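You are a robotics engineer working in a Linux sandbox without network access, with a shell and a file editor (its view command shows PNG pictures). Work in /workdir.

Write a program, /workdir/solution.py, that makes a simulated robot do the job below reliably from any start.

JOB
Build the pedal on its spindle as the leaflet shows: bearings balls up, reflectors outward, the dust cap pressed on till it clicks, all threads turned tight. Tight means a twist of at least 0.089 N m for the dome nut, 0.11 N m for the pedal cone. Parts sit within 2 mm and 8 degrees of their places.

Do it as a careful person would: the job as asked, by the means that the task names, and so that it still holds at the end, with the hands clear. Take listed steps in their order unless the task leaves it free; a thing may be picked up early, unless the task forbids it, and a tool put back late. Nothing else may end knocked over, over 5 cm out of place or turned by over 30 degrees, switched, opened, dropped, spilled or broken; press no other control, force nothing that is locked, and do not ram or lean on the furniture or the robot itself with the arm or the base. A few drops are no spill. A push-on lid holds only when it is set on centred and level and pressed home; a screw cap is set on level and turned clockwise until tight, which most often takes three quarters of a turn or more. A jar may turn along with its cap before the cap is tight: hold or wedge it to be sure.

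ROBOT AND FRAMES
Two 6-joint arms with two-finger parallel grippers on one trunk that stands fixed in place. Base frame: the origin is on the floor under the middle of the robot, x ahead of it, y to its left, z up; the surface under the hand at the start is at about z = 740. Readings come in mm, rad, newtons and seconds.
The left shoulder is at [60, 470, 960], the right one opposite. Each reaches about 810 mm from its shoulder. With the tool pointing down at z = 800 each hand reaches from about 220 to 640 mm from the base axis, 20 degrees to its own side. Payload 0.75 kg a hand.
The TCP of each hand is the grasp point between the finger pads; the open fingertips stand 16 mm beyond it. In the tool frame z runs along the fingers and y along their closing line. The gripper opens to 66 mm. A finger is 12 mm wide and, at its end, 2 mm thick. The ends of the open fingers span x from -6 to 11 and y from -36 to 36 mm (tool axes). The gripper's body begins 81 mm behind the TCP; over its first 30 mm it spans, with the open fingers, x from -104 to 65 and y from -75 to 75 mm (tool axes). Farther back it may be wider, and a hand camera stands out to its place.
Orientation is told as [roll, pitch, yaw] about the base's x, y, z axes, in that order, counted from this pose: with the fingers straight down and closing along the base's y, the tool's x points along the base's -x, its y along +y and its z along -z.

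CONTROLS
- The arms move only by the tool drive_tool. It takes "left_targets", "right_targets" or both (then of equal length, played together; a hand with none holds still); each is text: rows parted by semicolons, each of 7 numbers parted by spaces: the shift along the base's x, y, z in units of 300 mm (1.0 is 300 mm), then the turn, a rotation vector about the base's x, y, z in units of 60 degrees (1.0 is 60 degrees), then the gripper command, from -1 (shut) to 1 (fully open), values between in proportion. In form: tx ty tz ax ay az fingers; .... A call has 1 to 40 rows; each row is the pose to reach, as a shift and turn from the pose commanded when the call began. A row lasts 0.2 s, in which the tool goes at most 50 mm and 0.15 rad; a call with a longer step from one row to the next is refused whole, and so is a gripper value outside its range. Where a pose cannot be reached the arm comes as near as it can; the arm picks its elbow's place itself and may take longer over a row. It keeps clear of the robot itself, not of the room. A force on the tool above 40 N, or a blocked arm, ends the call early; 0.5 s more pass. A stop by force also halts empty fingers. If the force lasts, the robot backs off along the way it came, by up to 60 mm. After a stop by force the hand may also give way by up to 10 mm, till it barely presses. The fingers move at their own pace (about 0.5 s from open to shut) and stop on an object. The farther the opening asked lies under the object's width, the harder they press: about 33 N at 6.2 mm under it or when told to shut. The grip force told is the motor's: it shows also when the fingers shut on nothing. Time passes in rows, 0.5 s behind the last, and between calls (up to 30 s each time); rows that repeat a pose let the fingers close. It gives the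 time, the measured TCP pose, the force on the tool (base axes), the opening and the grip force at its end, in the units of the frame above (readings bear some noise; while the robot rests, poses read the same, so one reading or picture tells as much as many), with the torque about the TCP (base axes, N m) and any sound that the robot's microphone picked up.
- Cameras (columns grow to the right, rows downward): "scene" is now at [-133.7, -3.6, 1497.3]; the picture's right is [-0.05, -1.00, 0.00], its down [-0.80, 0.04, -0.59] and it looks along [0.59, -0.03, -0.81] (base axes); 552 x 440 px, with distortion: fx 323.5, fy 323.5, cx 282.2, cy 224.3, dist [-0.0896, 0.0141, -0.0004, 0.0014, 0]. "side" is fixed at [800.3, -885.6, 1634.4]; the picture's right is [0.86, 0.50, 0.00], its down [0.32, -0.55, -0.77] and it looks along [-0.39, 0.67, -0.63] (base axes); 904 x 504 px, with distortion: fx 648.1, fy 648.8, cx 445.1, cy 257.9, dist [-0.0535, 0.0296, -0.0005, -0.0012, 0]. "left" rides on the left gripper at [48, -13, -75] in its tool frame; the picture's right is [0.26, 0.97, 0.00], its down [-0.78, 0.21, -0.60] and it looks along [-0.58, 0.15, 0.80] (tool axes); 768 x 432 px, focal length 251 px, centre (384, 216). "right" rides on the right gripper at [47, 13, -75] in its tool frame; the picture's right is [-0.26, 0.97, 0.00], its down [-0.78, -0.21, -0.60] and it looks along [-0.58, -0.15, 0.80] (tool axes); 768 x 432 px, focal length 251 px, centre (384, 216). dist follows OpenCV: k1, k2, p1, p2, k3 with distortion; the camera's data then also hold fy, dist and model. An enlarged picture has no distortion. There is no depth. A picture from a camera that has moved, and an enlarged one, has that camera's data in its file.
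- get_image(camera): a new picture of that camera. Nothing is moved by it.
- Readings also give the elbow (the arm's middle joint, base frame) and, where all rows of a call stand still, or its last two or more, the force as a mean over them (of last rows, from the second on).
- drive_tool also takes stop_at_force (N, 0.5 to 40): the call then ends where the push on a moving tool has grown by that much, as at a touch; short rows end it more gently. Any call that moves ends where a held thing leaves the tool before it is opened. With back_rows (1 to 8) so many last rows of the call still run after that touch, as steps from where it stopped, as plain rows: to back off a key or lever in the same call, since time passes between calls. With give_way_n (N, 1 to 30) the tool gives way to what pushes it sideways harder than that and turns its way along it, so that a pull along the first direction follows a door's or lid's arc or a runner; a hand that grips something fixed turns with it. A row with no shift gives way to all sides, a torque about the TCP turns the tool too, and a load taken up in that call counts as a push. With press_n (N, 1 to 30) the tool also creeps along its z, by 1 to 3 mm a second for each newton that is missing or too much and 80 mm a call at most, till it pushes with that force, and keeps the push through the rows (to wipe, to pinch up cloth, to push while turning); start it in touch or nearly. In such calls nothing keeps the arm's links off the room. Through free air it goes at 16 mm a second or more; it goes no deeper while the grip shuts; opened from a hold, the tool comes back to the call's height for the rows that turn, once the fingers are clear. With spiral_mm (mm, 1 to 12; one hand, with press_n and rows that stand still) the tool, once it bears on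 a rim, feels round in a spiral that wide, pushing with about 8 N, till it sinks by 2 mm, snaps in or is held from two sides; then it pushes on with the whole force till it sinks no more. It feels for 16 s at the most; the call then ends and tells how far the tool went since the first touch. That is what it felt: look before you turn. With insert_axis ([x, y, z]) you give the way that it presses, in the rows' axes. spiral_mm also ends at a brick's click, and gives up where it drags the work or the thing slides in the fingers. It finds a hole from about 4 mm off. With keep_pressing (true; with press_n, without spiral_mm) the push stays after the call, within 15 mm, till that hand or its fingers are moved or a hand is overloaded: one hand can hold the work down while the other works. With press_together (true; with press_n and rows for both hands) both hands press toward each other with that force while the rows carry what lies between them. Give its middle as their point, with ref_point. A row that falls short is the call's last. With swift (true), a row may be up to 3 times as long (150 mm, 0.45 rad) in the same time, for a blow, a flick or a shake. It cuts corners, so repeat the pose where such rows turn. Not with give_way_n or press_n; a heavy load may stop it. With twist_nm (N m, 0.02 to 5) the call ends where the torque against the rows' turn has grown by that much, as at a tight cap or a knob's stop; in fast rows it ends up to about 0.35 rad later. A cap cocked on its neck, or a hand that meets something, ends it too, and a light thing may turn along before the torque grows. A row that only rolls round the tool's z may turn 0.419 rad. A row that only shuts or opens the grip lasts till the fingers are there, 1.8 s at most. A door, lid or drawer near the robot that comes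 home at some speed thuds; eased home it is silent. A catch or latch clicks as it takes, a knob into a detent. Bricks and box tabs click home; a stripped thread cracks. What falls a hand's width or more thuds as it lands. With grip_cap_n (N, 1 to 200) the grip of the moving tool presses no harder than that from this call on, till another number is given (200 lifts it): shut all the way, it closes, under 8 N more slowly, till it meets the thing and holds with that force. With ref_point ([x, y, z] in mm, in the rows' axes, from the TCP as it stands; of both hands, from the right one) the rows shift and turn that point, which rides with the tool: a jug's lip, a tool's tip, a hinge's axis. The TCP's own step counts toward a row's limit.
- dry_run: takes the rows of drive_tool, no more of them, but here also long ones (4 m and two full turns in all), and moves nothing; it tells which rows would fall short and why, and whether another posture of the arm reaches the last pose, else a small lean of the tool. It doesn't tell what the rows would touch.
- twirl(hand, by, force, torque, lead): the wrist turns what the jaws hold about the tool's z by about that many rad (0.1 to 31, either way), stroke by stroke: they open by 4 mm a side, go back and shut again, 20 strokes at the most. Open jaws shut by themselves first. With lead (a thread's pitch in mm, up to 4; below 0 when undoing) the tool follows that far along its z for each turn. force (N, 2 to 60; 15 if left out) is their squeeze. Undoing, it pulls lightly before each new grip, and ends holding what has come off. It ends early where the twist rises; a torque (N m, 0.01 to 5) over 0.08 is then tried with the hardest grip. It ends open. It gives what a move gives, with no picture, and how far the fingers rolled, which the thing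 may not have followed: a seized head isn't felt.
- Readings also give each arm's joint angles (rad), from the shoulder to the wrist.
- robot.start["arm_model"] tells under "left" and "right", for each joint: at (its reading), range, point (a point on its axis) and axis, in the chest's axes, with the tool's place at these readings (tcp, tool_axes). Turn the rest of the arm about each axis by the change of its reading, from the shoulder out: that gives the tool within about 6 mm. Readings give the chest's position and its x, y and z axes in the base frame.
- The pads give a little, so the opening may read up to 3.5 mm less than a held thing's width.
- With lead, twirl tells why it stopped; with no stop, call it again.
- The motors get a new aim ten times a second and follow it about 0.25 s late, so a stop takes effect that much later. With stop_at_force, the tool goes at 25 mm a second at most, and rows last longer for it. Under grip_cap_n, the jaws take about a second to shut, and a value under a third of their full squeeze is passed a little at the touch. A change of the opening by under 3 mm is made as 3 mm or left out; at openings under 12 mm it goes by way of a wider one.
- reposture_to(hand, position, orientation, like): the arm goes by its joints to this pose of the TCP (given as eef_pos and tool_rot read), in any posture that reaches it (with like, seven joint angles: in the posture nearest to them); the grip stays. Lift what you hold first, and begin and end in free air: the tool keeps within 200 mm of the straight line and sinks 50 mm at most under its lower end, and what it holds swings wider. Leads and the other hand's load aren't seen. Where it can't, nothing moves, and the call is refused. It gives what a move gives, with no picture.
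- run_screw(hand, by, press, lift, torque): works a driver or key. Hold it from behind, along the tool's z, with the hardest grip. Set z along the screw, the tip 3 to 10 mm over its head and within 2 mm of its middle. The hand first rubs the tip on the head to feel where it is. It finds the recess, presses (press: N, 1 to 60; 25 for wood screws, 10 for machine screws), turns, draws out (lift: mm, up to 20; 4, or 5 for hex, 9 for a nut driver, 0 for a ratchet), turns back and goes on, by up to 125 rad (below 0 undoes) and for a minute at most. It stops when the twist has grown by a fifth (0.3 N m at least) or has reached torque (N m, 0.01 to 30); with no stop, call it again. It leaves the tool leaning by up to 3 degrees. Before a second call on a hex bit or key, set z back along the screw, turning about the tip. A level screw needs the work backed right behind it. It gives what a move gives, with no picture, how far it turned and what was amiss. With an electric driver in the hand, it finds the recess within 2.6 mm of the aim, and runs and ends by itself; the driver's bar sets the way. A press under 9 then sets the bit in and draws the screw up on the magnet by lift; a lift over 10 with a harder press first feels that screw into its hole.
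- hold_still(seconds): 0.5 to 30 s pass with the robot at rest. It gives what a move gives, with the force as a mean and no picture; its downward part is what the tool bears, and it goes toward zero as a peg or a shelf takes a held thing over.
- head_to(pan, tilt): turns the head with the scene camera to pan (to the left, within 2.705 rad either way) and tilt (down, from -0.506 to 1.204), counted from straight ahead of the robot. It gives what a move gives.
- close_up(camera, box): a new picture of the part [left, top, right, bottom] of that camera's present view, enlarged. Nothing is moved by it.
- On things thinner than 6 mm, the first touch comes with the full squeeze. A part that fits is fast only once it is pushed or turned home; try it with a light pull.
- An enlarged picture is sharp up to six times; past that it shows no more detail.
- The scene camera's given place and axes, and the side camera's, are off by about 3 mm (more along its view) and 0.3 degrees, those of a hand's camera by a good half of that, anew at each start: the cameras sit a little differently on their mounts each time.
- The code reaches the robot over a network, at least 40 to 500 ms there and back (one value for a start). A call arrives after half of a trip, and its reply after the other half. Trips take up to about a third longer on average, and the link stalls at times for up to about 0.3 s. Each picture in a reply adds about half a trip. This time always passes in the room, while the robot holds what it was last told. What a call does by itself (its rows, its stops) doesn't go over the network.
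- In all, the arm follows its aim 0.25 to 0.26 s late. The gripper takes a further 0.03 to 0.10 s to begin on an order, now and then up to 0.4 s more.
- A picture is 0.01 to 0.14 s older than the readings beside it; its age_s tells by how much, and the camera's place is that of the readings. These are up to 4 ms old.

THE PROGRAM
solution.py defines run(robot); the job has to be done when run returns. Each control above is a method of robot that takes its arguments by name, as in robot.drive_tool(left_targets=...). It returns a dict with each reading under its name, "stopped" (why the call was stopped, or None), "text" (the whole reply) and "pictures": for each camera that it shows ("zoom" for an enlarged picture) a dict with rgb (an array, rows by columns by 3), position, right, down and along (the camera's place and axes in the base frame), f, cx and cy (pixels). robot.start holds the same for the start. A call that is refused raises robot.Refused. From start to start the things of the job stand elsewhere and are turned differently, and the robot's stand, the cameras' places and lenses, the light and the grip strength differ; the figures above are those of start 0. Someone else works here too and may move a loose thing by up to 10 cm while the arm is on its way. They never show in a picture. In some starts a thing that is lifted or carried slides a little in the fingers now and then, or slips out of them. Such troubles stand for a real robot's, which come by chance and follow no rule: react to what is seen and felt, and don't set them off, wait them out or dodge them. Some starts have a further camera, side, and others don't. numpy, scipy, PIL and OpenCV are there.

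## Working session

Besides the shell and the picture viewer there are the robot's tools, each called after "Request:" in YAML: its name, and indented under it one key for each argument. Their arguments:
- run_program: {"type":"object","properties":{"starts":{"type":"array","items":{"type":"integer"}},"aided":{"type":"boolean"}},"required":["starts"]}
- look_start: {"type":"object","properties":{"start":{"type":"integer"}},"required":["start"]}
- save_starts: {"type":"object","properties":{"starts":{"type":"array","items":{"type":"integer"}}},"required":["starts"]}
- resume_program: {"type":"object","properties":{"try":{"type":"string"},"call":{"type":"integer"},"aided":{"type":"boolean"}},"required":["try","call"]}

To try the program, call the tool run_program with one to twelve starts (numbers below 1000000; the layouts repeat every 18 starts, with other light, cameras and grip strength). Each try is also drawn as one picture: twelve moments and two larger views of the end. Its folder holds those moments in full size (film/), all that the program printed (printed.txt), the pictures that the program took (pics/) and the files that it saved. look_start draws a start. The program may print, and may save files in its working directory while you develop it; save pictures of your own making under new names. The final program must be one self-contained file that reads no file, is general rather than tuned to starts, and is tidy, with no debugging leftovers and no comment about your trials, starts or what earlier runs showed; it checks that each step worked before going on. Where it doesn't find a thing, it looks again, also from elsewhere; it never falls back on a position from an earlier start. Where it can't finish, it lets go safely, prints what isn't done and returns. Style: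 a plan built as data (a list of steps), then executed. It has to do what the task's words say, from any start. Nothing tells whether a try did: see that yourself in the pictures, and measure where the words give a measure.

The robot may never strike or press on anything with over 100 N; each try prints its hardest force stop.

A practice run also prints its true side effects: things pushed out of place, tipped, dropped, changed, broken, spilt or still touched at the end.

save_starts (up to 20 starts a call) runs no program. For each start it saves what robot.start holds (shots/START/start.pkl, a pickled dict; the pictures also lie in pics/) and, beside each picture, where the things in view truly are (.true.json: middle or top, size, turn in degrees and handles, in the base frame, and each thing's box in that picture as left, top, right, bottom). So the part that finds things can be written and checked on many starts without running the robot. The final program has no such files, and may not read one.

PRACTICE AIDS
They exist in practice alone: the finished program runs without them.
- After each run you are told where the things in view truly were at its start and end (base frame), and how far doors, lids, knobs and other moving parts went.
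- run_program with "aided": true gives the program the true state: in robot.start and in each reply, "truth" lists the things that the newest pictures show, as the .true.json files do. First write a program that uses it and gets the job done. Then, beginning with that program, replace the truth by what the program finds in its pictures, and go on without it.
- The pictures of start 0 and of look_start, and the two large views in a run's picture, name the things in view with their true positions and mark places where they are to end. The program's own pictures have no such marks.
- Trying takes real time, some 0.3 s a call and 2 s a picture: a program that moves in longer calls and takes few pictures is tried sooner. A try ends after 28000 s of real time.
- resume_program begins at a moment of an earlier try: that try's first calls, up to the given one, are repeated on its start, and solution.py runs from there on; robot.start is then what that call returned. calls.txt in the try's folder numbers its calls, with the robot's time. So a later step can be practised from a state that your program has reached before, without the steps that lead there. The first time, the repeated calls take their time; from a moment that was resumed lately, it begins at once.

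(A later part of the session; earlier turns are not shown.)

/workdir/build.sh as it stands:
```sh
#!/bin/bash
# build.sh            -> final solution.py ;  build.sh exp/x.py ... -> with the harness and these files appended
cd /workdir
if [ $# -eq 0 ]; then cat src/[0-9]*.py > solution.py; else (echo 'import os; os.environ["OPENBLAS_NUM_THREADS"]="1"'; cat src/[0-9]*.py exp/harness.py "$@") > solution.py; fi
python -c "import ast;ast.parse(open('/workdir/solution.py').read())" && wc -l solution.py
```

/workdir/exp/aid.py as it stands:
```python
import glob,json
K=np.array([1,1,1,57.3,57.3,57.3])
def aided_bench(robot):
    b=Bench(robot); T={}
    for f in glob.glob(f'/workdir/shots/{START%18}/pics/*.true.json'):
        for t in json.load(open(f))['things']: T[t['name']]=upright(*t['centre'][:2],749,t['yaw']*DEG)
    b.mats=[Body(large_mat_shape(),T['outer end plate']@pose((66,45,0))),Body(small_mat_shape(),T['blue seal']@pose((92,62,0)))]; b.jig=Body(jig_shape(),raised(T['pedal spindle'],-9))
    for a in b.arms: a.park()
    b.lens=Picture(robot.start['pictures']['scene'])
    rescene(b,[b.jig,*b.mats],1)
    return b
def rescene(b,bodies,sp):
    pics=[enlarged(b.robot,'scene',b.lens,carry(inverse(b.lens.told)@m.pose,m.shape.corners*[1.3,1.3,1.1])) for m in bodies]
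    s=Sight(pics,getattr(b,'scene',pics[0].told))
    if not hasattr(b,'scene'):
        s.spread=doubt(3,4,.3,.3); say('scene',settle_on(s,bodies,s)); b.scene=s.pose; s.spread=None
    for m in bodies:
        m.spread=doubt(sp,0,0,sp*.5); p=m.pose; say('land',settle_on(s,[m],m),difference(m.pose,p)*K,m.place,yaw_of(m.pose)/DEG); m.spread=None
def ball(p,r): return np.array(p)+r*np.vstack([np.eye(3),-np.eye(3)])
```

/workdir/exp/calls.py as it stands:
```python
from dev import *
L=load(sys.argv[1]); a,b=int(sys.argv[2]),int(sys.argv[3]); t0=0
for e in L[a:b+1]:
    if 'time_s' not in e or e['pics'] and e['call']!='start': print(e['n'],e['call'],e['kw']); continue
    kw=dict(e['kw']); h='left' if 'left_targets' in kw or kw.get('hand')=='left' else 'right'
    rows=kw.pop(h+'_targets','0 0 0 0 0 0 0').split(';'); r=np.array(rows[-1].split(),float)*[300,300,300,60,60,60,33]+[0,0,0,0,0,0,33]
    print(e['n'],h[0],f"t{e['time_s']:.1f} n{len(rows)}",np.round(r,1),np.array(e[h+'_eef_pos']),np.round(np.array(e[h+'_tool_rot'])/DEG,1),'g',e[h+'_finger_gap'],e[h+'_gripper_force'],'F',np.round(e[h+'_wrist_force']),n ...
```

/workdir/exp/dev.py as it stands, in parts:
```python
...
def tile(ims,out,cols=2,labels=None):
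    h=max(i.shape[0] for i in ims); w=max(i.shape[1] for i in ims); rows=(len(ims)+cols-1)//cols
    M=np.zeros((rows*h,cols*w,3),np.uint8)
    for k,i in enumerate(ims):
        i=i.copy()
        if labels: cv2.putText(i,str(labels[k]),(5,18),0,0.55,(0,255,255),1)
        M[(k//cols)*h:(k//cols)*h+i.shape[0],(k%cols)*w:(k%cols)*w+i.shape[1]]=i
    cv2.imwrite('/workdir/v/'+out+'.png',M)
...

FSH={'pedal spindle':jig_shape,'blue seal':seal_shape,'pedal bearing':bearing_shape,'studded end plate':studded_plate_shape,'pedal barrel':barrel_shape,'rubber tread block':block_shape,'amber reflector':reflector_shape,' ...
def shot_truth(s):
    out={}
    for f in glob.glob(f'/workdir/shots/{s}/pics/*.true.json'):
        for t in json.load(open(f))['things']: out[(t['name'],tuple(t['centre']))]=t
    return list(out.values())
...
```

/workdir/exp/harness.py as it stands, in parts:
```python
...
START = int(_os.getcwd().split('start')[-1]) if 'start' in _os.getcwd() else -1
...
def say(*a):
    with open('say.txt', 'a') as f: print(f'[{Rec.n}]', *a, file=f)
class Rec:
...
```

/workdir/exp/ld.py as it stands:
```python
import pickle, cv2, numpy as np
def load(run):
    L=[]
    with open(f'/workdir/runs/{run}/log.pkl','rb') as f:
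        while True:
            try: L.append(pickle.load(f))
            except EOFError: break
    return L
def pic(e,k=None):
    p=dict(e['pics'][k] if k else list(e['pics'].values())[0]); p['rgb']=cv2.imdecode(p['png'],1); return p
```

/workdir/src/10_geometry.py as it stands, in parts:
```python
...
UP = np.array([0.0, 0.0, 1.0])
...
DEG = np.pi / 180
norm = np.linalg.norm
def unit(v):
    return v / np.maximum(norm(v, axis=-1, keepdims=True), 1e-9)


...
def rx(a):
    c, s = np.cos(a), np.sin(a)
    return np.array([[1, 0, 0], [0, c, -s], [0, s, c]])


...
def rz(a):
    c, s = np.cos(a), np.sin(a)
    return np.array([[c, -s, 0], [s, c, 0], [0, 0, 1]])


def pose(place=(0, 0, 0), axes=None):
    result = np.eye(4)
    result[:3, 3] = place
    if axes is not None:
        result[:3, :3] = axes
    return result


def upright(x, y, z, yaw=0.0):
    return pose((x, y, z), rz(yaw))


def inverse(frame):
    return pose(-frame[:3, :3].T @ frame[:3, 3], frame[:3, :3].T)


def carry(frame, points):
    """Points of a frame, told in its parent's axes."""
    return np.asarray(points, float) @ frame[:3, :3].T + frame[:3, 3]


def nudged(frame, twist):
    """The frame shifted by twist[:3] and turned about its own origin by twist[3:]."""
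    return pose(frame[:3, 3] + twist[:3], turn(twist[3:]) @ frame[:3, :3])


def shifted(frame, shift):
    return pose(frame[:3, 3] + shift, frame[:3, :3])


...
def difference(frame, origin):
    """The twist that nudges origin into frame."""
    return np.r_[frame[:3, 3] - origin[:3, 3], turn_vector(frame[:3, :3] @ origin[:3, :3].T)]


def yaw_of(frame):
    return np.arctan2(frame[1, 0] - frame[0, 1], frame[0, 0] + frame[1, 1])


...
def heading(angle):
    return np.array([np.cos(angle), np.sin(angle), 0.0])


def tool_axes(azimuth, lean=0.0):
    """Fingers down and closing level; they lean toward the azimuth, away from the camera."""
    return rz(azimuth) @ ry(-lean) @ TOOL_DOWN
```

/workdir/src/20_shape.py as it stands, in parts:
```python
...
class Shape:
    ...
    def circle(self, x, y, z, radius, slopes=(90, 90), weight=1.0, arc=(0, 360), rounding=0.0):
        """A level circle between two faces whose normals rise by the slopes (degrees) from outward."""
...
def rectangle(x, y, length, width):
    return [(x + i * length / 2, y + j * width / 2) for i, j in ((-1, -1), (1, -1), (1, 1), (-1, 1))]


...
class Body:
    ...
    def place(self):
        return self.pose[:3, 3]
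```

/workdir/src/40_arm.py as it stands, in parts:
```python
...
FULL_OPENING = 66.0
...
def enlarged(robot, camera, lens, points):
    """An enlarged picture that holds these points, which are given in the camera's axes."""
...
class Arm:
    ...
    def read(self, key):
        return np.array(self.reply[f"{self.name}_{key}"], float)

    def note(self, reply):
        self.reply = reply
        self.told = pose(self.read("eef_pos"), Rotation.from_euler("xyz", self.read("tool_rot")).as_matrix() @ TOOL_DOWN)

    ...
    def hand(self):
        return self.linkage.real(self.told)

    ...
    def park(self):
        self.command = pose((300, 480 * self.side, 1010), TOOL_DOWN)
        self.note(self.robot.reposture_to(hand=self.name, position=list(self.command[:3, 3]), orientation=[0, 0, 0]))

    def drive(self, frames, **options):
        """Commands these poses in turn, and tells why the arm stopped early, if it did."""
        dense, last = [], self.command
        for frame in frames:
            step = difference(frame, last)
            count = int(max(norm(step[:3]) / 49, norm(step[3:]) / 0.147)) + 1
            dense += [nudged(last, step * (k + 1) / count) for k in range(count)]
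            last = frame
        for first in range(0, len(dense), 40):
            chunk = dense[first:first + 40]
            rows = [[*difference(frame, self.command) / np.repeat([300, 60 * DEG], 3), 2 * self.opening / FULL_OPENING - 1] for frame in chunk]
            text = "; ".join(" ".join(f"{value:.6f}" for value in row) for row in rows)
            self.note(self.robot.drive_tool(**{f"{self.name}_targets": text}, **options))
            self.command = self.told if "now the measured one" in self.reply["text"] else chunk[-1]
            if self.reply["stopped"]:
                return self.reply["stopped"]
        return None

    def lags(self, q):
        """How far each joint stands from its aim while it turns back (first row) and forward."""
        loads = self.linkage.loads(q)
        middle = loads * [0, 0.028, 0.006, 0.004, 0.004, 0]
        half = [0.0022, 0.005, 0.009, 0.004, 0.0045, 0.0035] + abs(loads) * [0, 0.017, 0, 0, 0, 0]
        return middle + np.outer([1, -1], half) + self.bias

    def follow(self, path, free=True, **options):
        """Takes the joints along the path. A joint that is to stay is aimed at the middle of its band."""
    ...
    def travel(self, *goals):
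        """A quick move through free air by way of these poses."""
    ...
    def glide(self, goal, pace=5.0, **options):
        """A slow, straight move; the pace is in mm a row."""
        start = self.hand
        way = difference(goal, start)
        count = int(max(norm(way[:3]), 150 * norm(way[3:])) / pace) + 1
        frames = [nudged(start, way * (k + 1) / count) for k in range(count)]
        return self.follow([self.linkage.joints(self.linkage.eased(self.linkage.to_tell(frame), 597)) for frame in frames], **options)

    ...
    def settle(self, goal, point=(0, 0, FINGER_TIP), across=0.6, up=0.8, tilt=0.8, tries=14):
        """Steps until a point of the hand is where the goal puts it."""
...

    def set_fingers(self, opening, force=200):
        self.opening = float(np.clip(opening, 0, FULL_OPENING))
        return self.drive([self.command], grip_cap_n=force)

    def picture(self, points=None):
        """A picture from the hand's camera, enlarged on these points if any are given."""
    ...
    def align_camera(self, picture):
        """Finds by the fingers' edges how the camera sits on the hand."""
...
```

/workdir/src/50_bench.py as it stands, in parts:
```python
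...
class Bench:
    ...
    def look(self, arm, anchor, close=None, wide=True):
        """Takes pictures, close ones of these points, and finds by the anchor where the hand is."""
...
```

```bash
cd /workdir
python - <<'E'
s=open('src/40_arm.py').read()
old=s[s.index("    def drive("):s.index("    def lags(")]
new='''    def drive(self, frames, opening=None, **options):
        """Commands these poses in turn, then the opening. Tells why the arm stopped early, if it did."""
        dense, last = [], self.command
        for frame in frames:
            step = difference(frame, last)
            count = int(max(norm(step[:3]) / 49, norm(step[3:]) / 0.147)) + 1
            dense += [(nudged(last, step * (k + 1) / count), self.opening) for k in range(count)]
            last = frame
        if opening is not None:
            self.opening = float(np.clip(opening, 0, FULL_OPENING))
            dense.append((dense[-1][0], self.opening))
        for first in range(0, len(dense), 40):
            chunk = dense[first:first + 40]
            rows = [[*difference(frame, self.command) / np.repeat([300, 60 * DEG], 3), 2 * gap / FULL_OPENING - 1] for frame, gap in chunk]
            text = "; ".join(" ".join(f"{value:.6f}" for value in row) for row in rows)
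            self.note(self.robot.drive_tool(**{f"{self.name}_targets": text}, **options))
            self.command = self.told if "now the measured one" in self.reply["text"] else chunk[-1][0]
            if self.reply["stopped"]:
                return self.reply["stopped"]
        return None

'''
s=s.replace(old,new)
s=s.replace('''    def set_fingers(self, opening, force=200):
        self.opening = float(np.clip(opening, 0, FULL_OPENING))
        return self.drive([self.command], grip_cap_n=force)
''','''    def set_fingers(self, opening):
        """Relaxes the joints first, or the fingers' jolt would set them sliding."""
        return self.follow([self.q], free=False, opening=opening)
''')
open('src/40_arm.py','w').write(s)
E
cat exp/lay.py; cat > exp/lay3.py <<'E'
from dev import *
ims=[]
for s in range(18):
    TT=shot_truth(s); T={t['name']:upright(*t['centre'][:2],749,t['yaw']*DEG) for t in TT}
    im=np.full((290,600,3),255,np.uint8); U=lambda P:np.round(np.c_[300-np.atleast_2d(P)[:,1]/2,360-np.atleast_2d(P)[:,0]/2]).astype(np.int32)
    for F,l,w,c in((T['outer end plate']@pose((66,45,0)),250,190,(0,0,200)),(T['blue seal']@pose((92,62,0)),250,190,(0,0,200)),(T['pedal spindle'],130,96,(0,130,0))):
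        cv2.polylines(im,[U(carry(F,np.c_[rectangle(0,0,l,w),[0]*4]))],True,c,1,cv2.LINE_AA)
    for y in(470,-470):
        for r in(555,590): cv2.circle(im,tuple(U([60,y])[0]),r//2,(200,150,0),1,cv2.LINE_AA)
    for t in TT:
        k={'studded end plate':'P','pedal barrel':'l','rubber tread block':'B','dome nut':'n','pedal cone':'C','pedal spindle':'+'}.get(t['name'],'.')
        cv2.putText(im,k,tuple(U(t['centre'])[0]+[-4,4]),0,.45,(0,0,0),1,cv2.LINE_AA)
    J=T['pedal spindle'][:3,3]
    cv2.putText(im,f"{s} jig {J[:2]} L{norm(J[:2]-[60,470]):.0f} R{norm(J[:2]-[60,-470]):.0f}",(5,280),0,.5,(0,0,0),1,cv2.LINE_AA); cv2.rectangle(im,(0,0),(599,289),0); ims.append(im)
tile(ims,'a',3)
E
cd exp; python lay3.py
```

```text
from dev import *
ims=[]
for s in range(18):
    T=shot_truth(s); sc=0.5
    im=np.full((270,600,3),255,np.uint8)
    P=lambda p:(int((600-p[1])*sc),int((720-p[0])*sc))
    def poly(fr,l,w,c): cv2.polylines(im,[np.array([P(carry(fr,[*q,0])) for q in rectangle(0,0,l,w)])],True,c,1)
    for y in(470,-470):
        for r in(555,590): cv2.circle(im,P((60,y)),int(r*sc),(200,200,200),1)
    for t in T:
        fr=upright(*t['centre'],t['yaw']*DEG); n=t['name']
        if 'seal' in n: poly(fr@pose((92,62,0)),250,190,(0,0,255))
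        if 'outer' in n: poly(fr@pose((66,45,0)),250,190,(0,0,255))
        c=(0,150,0) if 'spindle' in n else (255,0,255) if 'cone' in n else (0,160,220) if 'nut' in n else (255,0,0) if 'studded' in n else (0,0,0)
        poly(fr,*t['size'][:2],c)
        if t['tilt']: cv2.putText(im,str(t['tilt']),P(t['centre']),0,0.4,c,1)
    cv2.putText(im,str(s),(5,20),0,0.7,(0,0,0),2); cv2.rectangle(im,(0,0),(599,269),(0,0,0),1)
    ims.append(im)
tile(ims,'a',3)
```

View /workdir/v/a.png

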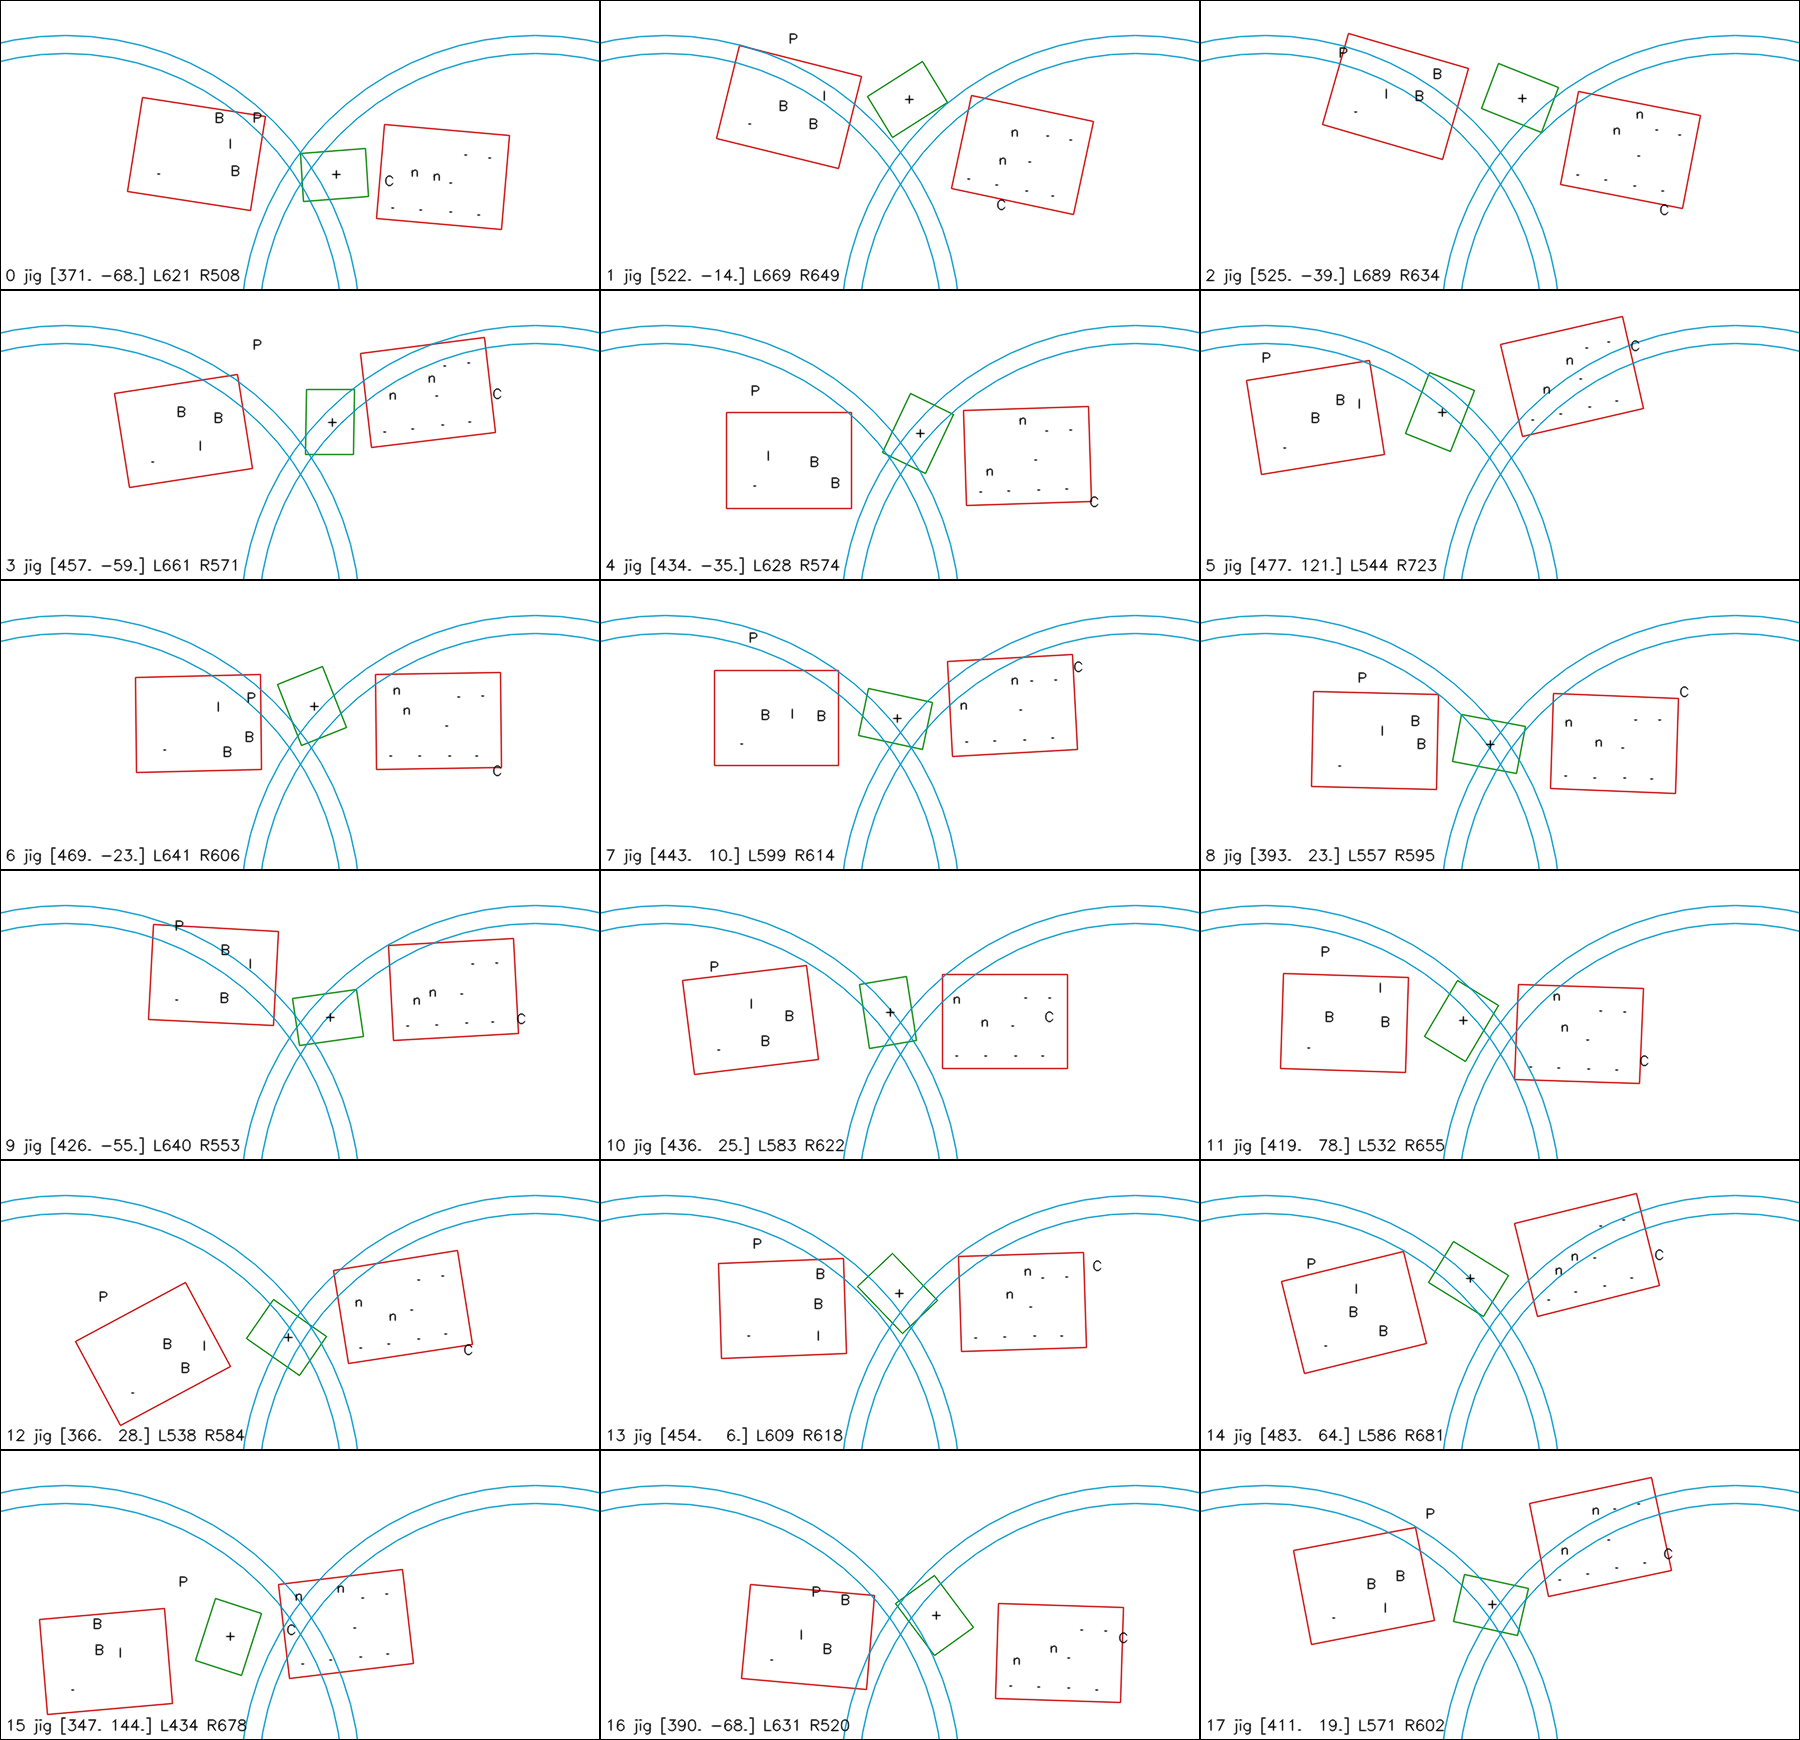

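```bash
cd /workdir && cat > exp/e9.py <<'E'
def run(robot):
    robot=Rec(robot); b=aided_bench(robot); J=b.jig.place.copy()
    a=min(b.arms,key=lambda a:norm(a.linkage.shoulder-J))
    d=J-a.linkage.shoulder; az=np.arctan2(d[1],d[0]); top=J+129*UP; lean=30*DEG
    at=lambda p,x,z,az=az,lean=lean: pose(p,tool_axes(az,lean))@pose((-x,0,-z))
    if START==4:
        for R in(tool_axes(1.3,1.2),rx(-0.3)@tool_axes(1.57,1.2)@rz(-.9),tool_axes(1.57,0)):
            a.travel(pose((300,-100,1050),R)); enlarged(robot,'scene',b.lens,carry(inverse(b.scene),ball(carry(a.hand,(0,0,-90)),130)))
    a.travel(at(top+50*UP-heading(az)*40,3,16)); say('align',a.align_camera(a.picture(carry(a.hand,[(0,-50,0),(0,50,0)]))),a.mount[:3,3])
    b.look(a,b.jig); say(b.jig.support); a.opening=40
    col=J+33*UP
    a.travel(at(col,3,70)); b.look(a,b.jig)
    for z in(12,7):
        g=at(col,3,z); a.glide(g,10); a.settle(g); a.set_fingers(0); say('collar at',carry(inverse(a.hand),col),a.gap,a.read('gripper_force')); a.set_fingers(40)
    g=at(col+UP*(10 if START!=4 else 0),3,11); a.glide(g); a.settle(g); a.set_fingers(0); say(a.gap)
    rel=inverse(a.hand)@b.jig.pose
    for way in([J[0]*.5+165,J[1]*.8,740],[325,-5,740]):
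      for k in range(3):
        goal=upright(*way,yaw_of(b.jig.pose)); e=difference(goal,a.hand@rel)
        if norm(e[:2])<8: break
        say(a.glide(shifted(goal@inverse(rel),unit(e[:3]*[1,1,0])*(8*k)),6,free=False),a.read('wrist_force'),a.read('wrist_torque')); say('short by',difference(goal,a.hand@rel)*K,a.gap)
    p=a.hand@rel; b.jig.pose=upright(*p[:2,3],740,yaw_of(p)); a.picture(); a.set_fingers(50); a.glide(a.hand@pose((0,0,-110)),15); a.park(); rescene(b,[b.jig],10)
E
./build.sh exp/aid.py exp/e9.py
```

```text
1047 solution.py
```

Request:
run_program:
  starts: [1,4,5]
  aided: true

```text
start 1: the program ran to its end; ended at 63 s after 56 calls; force stops 1, the hardest at 40 N; side effects: none; picture: runs/015_start1/film.png
truly, at the start (base frame, mm): pedal spindle middle [522.0, -14.0, 805.0], turned -58.0 degrees; blue seal middle [370.0, -141.0, 758.0], turned -102.0 degrees; pedal bearing middle [358.0, -197.0, 760.0], turned -102.0 degrees; studded end plate middle [642.0, 215.0, 785.0], turned -9.0 degrees; pedal barrel middle [528.0, 149.0, 782.0], turned -177.0 degrees; rubber tread block middle [509.0, 237.0, 782.0], turned 75.0 degrees; amber reflector middle [457.0, -298.0, 779.0], turned -102.0 degrees; rubber tread block middle [473.0, 177.0, 782.0], turned -170.0 degrees; amber reflector middle [447.0, -345.0, 779.0], turned -102.0 degrees; outer end plate middle [479.0, 298.0, 762.0], turned -104.0 degrees; pedal washer middle [346.0, -255.0, 759.0], turned -102.0 degrees; pedal washer middle [335.0, -309.0, 759.0], turned -102.0 degrees; pedal bearing middle [405.0, -262.0, 760.0], turned -102.0 degrees; dome nut middle [456.0, -229.0, 756.0], turned 90.0 degrees; dome nut middle [400.0, -203.0, 756.0], turned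 -46.0 degrees; pedal cone middle [310.0, -201.0, 744.0], turned -75.0 degrees
truly, at the end (base frame, mm): pedal spindle middle [469.0, -24.0, 805.0], turned -69.0 degrees; blue seal middle [370.0, -141.0, 758.0], turned -102.0 degrees; pedal bearing middle [358.0, -197.0, 760.0], turned -102.0 degrees; studded end plate middle [642.0, 215.0, 785.0], turned -9.0 degrees; pedal barrel middle [528.0, 149.0, 782.0], turned -177.0 degrees; rubber tread block middle [509.0, 237.0, 782.0], turned 75.0 degrees; amber reflector middle [457.0, -298.0, 779.0], turned -102.0 degrees; rubber tread block middle [473.0, 177.0, 782.0], turned -170.0 degrees; amber reflector middle [447.0, -345.0, 779.0], turned -102.0 degrees; outer end plate middle [479.0, 298.0, 762.0], turned -104.0 degrees; pedal washer middle [346.0, -255.0, 759.0], turned -102.0 degrees; pedal washer middle [335.0, -309.0, 759.0], turned -102.0 degrees; pedal bearing middle [405.0, -262.0, 760.0], turned -102.0 degrees; dome nut middle [456.0, -229.0, 756.0], turned 90.0 degrees; dome nut middle [400.0, -203.0, 756.0], turned -46.0 degrees; pedal cone middle [310.0, -201.0, 744.0], turned -75.0 degrees

start 4: the program ran to its end; ended at 98 s after 64 calls; force stops 3, the hardest at 40 N; side effects: none; picture: runs/015_start4/film.png
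truly, at the start (base frame, mm): pedal spindle middle [434.0, -35.0, 805.0], turned 154.0 degrees; blue seal middle [324.0, -164.0, 758.0], turned -88.0 degrees; pedal bearing middle [326.0, -221.0, 760.0], turned -88.0 degrees; studded end plate middle [518.0, 292.0, 785.0], turned 149.0 degrees; pedal barrel middle [387.0, 261.0, 782.0], turned 116.0 degrees; rubber tread block middle [377.0, 174.0, 782.0], turned -156.0 degrees; amber reflector middle [446.0, -296.0, 779.0], turned -88.0 degrees; rubber tread block middle [334.0, 132.0, 782.0], turned -90.0 degrees; amber reflector middle [448.0, -344.0, 779.0], turned -88.0 degrees; outer end plate middle [335.0, 289.0, 762.0], turned -90.0 degrees; pedal washer middle [328.0, -281.0, 759.0], turned -88.0 degrees; pedal washer middle [330.0, -336.0, 759.0], turned -88.0 degrees; pedal bearing middle [387.0, -274.0, 760.0], turned -88.0 degrees; dome nut middle [460.0, -244.0, 756.0], turned 164.0 degrees; dome nut middle [358.0, -178.0, 756.0], turned 33.0 degrees; pedal cone middle [296.0, -386.0, 750.0], turned -67.0 degrees
truly, at the end (base frame, mm): pedal spindle middle [341.0, -18.0, 805.0], turned 152.0 degrees; blue seal middle [324.0, -164.0, 758.0], turned -88.0 degrees; pedal bearing middle [326.0, -221.0, 760.0], turned -88.0 degrees; studded end plate middle [518.0, 292.0, 785.0], turned 149.0 degrees; pedal barrel middle [387.0, 261.0, 782.0], turned 116.0 degrees; rubber tread block middle [377.0, 174.0, 782.0], turned -156.0 degrees; amber reflector middle [446.0, -296.0, 779.0], turned -88.0 degrees; rubber tread block middle [334.0, 132.0, 782.0], turned -90.0 degrees; amber reflector middle [448.0, -344.0, 779.0], turned -88.0 degrees; outer end plate middle [335.0, 289.0, 762.0], turned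 -90.0 degrees; pedal washer middle [328.0, -281.0, 759.0], turned -88.0 degrees; pedal washer middle [330.0, -336.0, 759.0], turned -88.0 degrees; pedal bearing middle [387.0, -274.0, 760.0], turned -88.0 degrees; dome nut middle [460.0, -244.0, 756.0], turned 164.0 degrees; dome nut middle [358.0, -178.0, 756.0], turned 33.0 degrees; pedal cone middle [296.0, -386.0, 750.0], turned -67.0 degrees

start 5: the program ran to its end; ended at 85 s after 64 calls; force stops 1, the hardest at 40 N; side effects: none; picture: runs/015_start5/film.png
truly, at the start (base frame, mm): pedal spindle middle [477.0, 121.0, 805.0], turned -22.0 degrees; blue seal middle [467.0, -68.0, 758.0], turned -77.0 degrees; pedal bearing middle [480.0, -123.0, 760.0], turned -77.0 degrees; studded end plate middle [584.0, 470.0, 785.0], turned 47.0 degrees; pedal barrel middle [491.0, 278.0, 782.0], turned 11.0 degrees; rubber tread block middle [499.0, 322.0, 782.0], turned -117.0 degrees; amber reflector middle [612.0, -175.0, 779.0], turned -77.0 degrees; rubber tread block middle [464.0, 371.0, 782.0], turned 103.0 degrees; amber reflector middle [623.0, -221.0, 779.0], turned -77.0 degrees; outer end plate middle [411.0, 428.0, 762.0], turned -81.0 degrees; pedal washer middle [494.0, -182.0, 759.0], turned -77.0 degrees; pedal washer middle [506.0, -235.0, 759.0], turned -77.0 degrees; pedal bearing middle [550.0, -163.0, 760.0], turned -77.0 degrees; dome nut middle [579.0, -138.0, 756.0], turned -100.0 degrees; dome nut middle [522.0, -92.0, 756.0], turned 27.0 degrees; pedal cone middle [608.0, -269.0, 750.0], turned 7.0 degrees
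truly, at the end (base frame, mm): pedal spindle middle [334.0, -7.0, 803.0], turned -13.0 degrees; blue seal middle [467.0, -68.0, 758.0], turned -77.0 degrees; pedal bearing middle [480.0, -123.0, 760.0], turned -77.0 degrees; studded end plate middle [584.0, 470.0, 785.0], turned 47.0 degrees; pedal barrel middle [491.0, 278.0, 782.0], turned 11.0 degrees; rubber tread block middle [499.0, 322.0, 782.0], turned -117.0 degrees; amber reflector middle [612.0, -175.0, 779.0], turned -77.0 degrees; rubber tread block middle [464.0, 371.0, 782.0], turned 103.0 degrees; amber reflector middle [623.0, -221.0, 779.0], turned -77.0 degrees; outer end plate middle [411.0, 428.0, 762.0], turned -81.0 degrees; pedal washer middle [494.0, -182.0, 759.0], turned -77.0 degrees; pedal washer middle [506.0, -235.0, 759.0], turned -77.0 degrees; pedal bearing middle [550.0, -163.0, 760.0], turned -77.0 degrees; dome nut middle [579.0, -138.0, 756.0], turned -100.0 degrees; dome nut middle [522.0, -92.0, 756.0], turned 27.0 degrees; pedal cone middle [608.0, -269.0, 750.0], turned 7.0 degrees
```

```bash
cd /workdir && cut -c1-260 runs/015_start*/say.txt | grep -v "^\[5\]"; cd exp; python - <<'E'
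from dev import *
L=load('015_start4')
tile([cv2.cvtColor((255*(pic(e)['rgb']/255.)**.5).astype(np.uint8),cv2.COLOR_RGB2BGR) for e in L[6:12] if e['pics']],'a',3)
E
```

```text
[7] align True [ 45.48  13.2  -73.48]
[8] 0.8017330625563593
[26] collar at [ 9.61  0.03 15.93] 21.6 31.0
[43] collar at [ 9.67 -0.12 12.89] 21.6 31.3
[44]   ! drive_tool stopped in row 2 (right hand): the force on the tool passed its limit at 40 N (the readings are from after the stop); the commanded pose is now the measured one
[49] 9.7
[50]   ! drive_tool stopped in row 18 (right hand): the held thing left the tool; the commanded pose is now the measured one
[50] stopped in row 18 (right hand): the held thing left the tool; the commanded pose is now the measured one [2.8 2.1 1.7] [-0.26  0.25 -0.05]
[50] short by [ -5.    -1.23 -14.56  -0.72   1.12  -0.12] 0.0
[51] None [ 7.7 13.1 -5.6] [-0.38  0.08 -0.15]
[51] short by [ -3.06  -0.26 -11.58  -0.75   0.81   0.05] 0.0
[56] land 0.04747125677429998 [-0.09  2.27  0.   -0.    0.    4.25] [327.97  -2.47 740.  ] -53.92688673486544
[13] align True [ 47.09  11.48 -75.02]
[14] 0.7354934835947864
[32] collar at [10.22  0.06 15.48] 21.4 33.1
[49] collar at [ 7.09 -0.12  9.58] 21.6 32.9
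[52]   ! drive_tool stopped in row 1 (right hand): the force on the tool passed its limit at 40 N (the readings are from after the stop); the commanded pose is now the measured one
[53] 21.0
[54] None [ 17.8   6.1 -12.2] [ 0.25 -0.04  0.03]
[54] short by [-18.46  12.97  -4.34   0.18   0.65   1.84] 9.9
[55] None [ -4.1 -29.3  18.4] [-0.01  0.03 -0.03]
[55] short by [-14.84   9.84  -2.85   0.38   0.86   2.13] 9.9
[56] None [  1.7 -26.2  12.5] [ 0.19 -0.5   0.12]
[56] short by [-14.62   9.75  -2.65   0.51   0.67   2.33] 9.7
[57] None [ 11.8   6.5 -12.3] [ 0.03  0.27 -0.12]
[57] short by [-14.68  17.24  -2.35   1.29   0.14   2.68] 9.9
[58]   ! drive_tool stopped in row 5 (right hand): the force on the tool passed its limit at 40 N (the readings are from after the stop); the commanded pose is now the measured one
[58] stopped in row 5 (right hand): the force on the tool passed its limit at 40 N (the readings are from after the stop); the commanded pose is now the measured one [1.6 2.1 3.8] [0.13 0.18 0.12]
[58] short by [-13.35  15.39  -2.15   1.23   0.07   3.08] 9.9
[59]   ! drive_tool stopped in row 5 (right hand): the force on the tool passed its limit at 40 N (the readings are from after the stop); the commanded pose is now the measured one
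[59] stopped in row 5 (right hand): the force on the tool passed its limit at 40 N (the readings are from after the stop); the commanded pose is now the measured one [-0.9  0.8  6.1] [0.18 0.19 0.05]
[59] short by [-13.29  15.2   -2.05   1.23  -0.28   4.02] 9.7
[64] land 0.8571840418121072 [ 2.65  2.34 -0.   -0.   -0.    2.06] [340.94 -17.86 740.  ] 151.99764339163272
[7] align True [ 45.23 -12.78 -73.61]
[8] 0.8353815557041154
[26] collar at [ 4.27 -0.16 12.84] 21.4 32.8
[43] collar at [5.19 0.02 7.77] 21.4 33.7
[53] 9.5
[54] None [21.   0.5 -5.4] [ 0.26 -0.18  0.34]
[54] short by [-18.47 -19.72   1.41  -0.39   0.28  -2.77] 9.7
[55] None [-0.8 22.6  7.7] [ 0.   -0.22  0.07]
[55] short by [ -9.5  -15.02   1.58  -1.29  -0.42  -2.85] 9.5
[56] None [-2.  22.7  9.3] [0.48 0.02 0.28]
[56] short by [-8.38 -6.98  1.75 -1.18 -0.   -2.59] 9.7
[57]   ! drive_tool stopped in row 20 (left hand): the force on the tool passed its limit at 40 N (the readings are from after the stop); the commanded pose is now the measured one
[57] stopped in row 20 (left hand): the force on the tool passed its limit at 40 N (the readings are from after the stop); the commanded pose is now the measured one [ 3.  -8.4  3.7] [0.3  0.21 0.23]
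[57] short by [-72.62 -71.79   1.33  -2.     0.49  -7.57] 9.7
[58] None [ 6.5 18.3  1.1] [ 0.4  -0.05  0.1 ]
[58] short by [-21.26 -18.52   1.73  -1.45   0.07  -3.24] 9.7
[59] None [ 1.3 16.  -0.5] [ 0.33 -0.03  0.16]
[59] short by [-4.02 -3.98  3.21 -0.65  0.15 -1.87] 9.7
[64] land 0.6834509542436789 [ 6.29 -6.53  0.    0.   -0.    7.69] [335.31  -7.55 740.  ] -12.712370097298548
```

View /workdir/v/a.png

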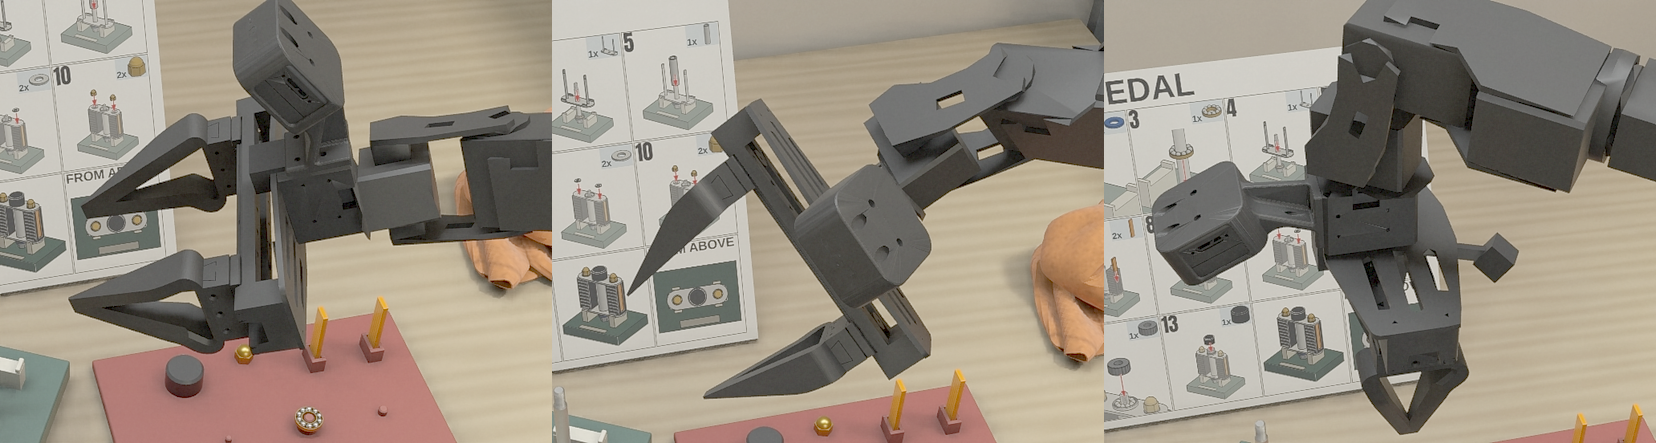

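```bash
cd /workdir/exp; python calls.py 015_start5 9 27;  python calls.py 015_start1 9 18; python - <<'E'
from dev import *
ims=[]
for r,ns in(('015_start5',(10,60,64)),('015_start1',(10,52,56))):
    L=load(r); print(L[12]['left_joint angles'],L[12]['right_joint angles'])
    ims+=[cv2.cvtColor(pic(L[n])['rgb'],cv2.COLOR_RGB2BGR) for n in ns]
    print([t for t in L[-1].get('truth',L[-2].get('truth',[])) if 'spindle' in t['name']])
tile(ims,'a',3)
E
```

```text
9 l t11.5 n6 [   9.1   -0.5 -105.9   -1.3    3.1    5.3   40. ] [454.  143.8 836.3] [ -3.2 -29.5 -33.7] g 40.0 0.0 F [ 2. -2.  6.] -0.11  
10 get_image {'camera': 'left'}
11 l t14.2 n7 [ 25.4 -24.4 -44.8  -0.6  -0.8  -0.9  40. ] [474.8 123.6 786.4] [ -3.5 -29.8 -34. ] g 40.0 0.1 F [-10.   7.   5.] -0.06  
12 l t15.1 n1 [-2.1  3.9 -3.8  0.4  0.5  0.2 40. ] [475.6 123.4 785.9] [ -3.5 -29.8 -33.9] g 40.0 0.0 F [-1.  1.  5.] 0.01  
13 l t16.2 n1 [ 0.3 -0.   9.4 -0.5 -0.6  0.  40. ] [475.9 124.1 785.6] [ -3.8 -29.8 -33.4] g 40.1 0.4 F [ 8. -9. -1.] 0.12  
14 l t17.1 n1 [-1.  -0.9 -0.3 -0.3  0.2  0.1 40. ] [475.9 124.1 785.6] [ -3.8 -29.8 -33.2] g 40.1 0.2 F [ 9. -7. -3.] 0.1  
15 l t18.1 n1 [ 1.8 -1.6  2.6  0.3 -0.3 -0.5 40. ] [475.7 124.2 785.6] [ -3.8 -29.7 -33.1] g 40.0 0.0 F [ 1. -0. -4.] 0.1  
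16 l t19.0 n1 [-2.2  1.9 -2.8  0.1  0.  -0.1 40. ] [475.7 124.2 785.7] [ -3.9 -29.8 -33.1] g 40.0 0.2 F [ 15. -12.  -2.] 0.03  
17 l t20.0 n1 [-0.2  0.1 -0.1 -0.  -0.  -0.1 40. ] [475.7 124.2 785.7] [ -3.9 -29.9 -33.1] g 40.0 0.2 F [10. -7. -2.] 0.26  
18 l t20.9 n1 [-0.1  0.1 -0.1 -0.  -0.1 -0.1 40. ] [475.7 124.2 785.7] [ -3.9 -29.9 -33.1] g 40.0 0.1 F [ 9. -7. -2.] 0.24  
19 l t21.9 n1 [-0.2  0.2 -0.2  0.1 -0.  -0.1 40. ] [475.7 124.2 785.7] [ -3.9 -29.9 -33.1] g 40.0 0.0 F [11. -8. -2.] 0.21  
20 l t22.9 n1 [-0.2  0.2 -0.2  0.1 -0.  -0.1 40. ] [475.7 124.2 785.7] [ -3.9 -29.9 -33.1] g 40.0 0.1 F [10. -7. -0.] 0.21  
21 l t23.9 n1 [-0.2  0.2 -0.2  0.1 -0.  -0.1 40. ] [475.9 123.9 786. ] [ -3.4 -30.3 -34. ] g 40.1 0.8 F [ 14. -13.  -1.] 0.15  
22 l t24.8 n1 [-0.1 -0.1 -0.  -0.3 -0.1  0.4 40. ] [475.8 124.  786. ] [ -3.7 -30.6 -33.7] g 40.0 0.1 F [ 16. -14.  -2.] 0.11  
23 l t25.8 n1 [ 3.8 -1.4 -5.5  0.4  0.9  0.3 40. ] [475.9 125.2 786.2] [ -3.3 -29.8 -33.8] g 40.0 0.3 F [-9.  8.  4.] 0.08  
24 l t26.7 n1 [-3.9  0.3 -3.4  0.4 -0.1 -0.2 40. ] [476.  125.2 786.2] [ -3.1 -29.8 -34. ] g 40.0 0.0 F [2. 1. 5.] 0.06  
25 l t27.7 n1 [-0.1 -0.1 -0.4  0.2 -0.1 -0.1 40. ] [476.  125.1 786.2] [ -3.1 -29.8 -34.1] g 40.0 0.0 F [2. 1. 7.] 0.07  
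26 l t29.0 n2 [ 4.5 -1.3 14.  -0.9 -1.1  0.1  0. ] [475.5 124.7 786. ] [ -3.1 -29.9 -34.6] g 21.4 32.8 F [ 7. -6. -0.] -0.12  
27 l t30.2 n2 [-0.5 -0.4 -0.2 -0.1 -0.1 -0.5 40. ] [477.1 125.9 786.3] [ -3.1 -30.  -34.4] g 39.4 0.0 F [ 8. -4. -1.] 0.07  
9 r t11.0 n6 [  15.8    2.9 -101.2   -0.4    1.8   -0.5   40. ] [503.  -41.2 834.4] [  1.  -28.6  44. ] g 39.9 0.0 F [-13. -11.   4.] 0.01  
10 get_image {'camera': 'right'}
11 r t13.3 n7 [ 19.8  19.8 -51.4  -0.6   0.3  -0.2  40. ] [523.7 -20.7 791.4] [  1.2 -29.   43.7] g 39.3 0.0 F [-19. -17.   8.] -0.08  
12 r t14.1 n1 [ 1.6 -0.  -0.1  0.3 -0.1 -0.1 40. ] [525.3 -18.6 790.1] [  1.2 -29.   43.8] g 39.7 0.1 F [-12. -10.   6.] -0.05  
13 r t14.9 n1 [-3.8 -4.  -7.5 -0.9  1.  -0.  40. ] [525.6 -18.3 789.7] [  1.2 -29.3  43.9] g 39.5 0.0 F [ 2.  5. 10.] -0.04  
14 r t15.7 n1 [-0.2 -0.6 -1.5  0.1 -0.1  0.1 40. ] [525.6 -18.3 789.7] [  1.2 -29.3  43.9] g 39.5 0.1 F [8. 9. 9.] -0.01  
15 r t16.5 n1 [-0.4 -0.8 -1.6 -0.1  0.1 -0.  40. ] [525.6 -18.3 789.6] [  1.1 -29.4  44. ] g 39.5 0.1 F [10. 13. 13.] -0.04  
16 r t17.4 n1 [-0.3 -0.7 -1.5 -0.1 -0.   0.  40. ] [525.7 -18.1 789.3] [  1.1 -29.4  44. ] g 39.5 0.1 F [ 9. 11. 12.] -0.04  
17 r t18.2 n1 [-0.3 -0.7 -1.2 -0.1  0.1 -0.  40. ] [525.7 -18.1 789.3] [  1.2 -29.6  44. ] g 39.3 0.1 F [10. 12. 14.] 0.01  
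18 r t19.0 n1 [ 1.7  1.4  2.5  0.1  0.   0.1 40. ] [525.7 -18.1 789.3] [  1.2 -29.6  44. ] g 39.3 0.0 F [-5. -3. 13.] 0.01  
[0.691, 0.632, 0.0, 1.705, 0.04, 0.281, 0.047] [-0.04, -0.358, 0.0, 2.119, -0.002, 1.403, -0.038]
[{'name': 'pedal spindle', 'centre': [334.0, -7.0, 803.0], 'size': [130.0, 96.0, 129.0], 'yaw': -13.0, 'tilt': 2, 'foot_top_z': [735.0, 871.0]}]
[-0.04, -0.36, 0.0, 2.121, 0.002, 1.401, -0.044] [0.764, 0.944, 0.0, 1.047, 0.035, 0.644, -0.028]
[{'name': 'pedal spindle', 'centre': [469.0, -24.0, 805.0], 'size': [130.0, 96.0, 129.0], 'yaw': -69.0, 'tilt': 0, 'foot_top_z': [740.0, 869.0]}]
```

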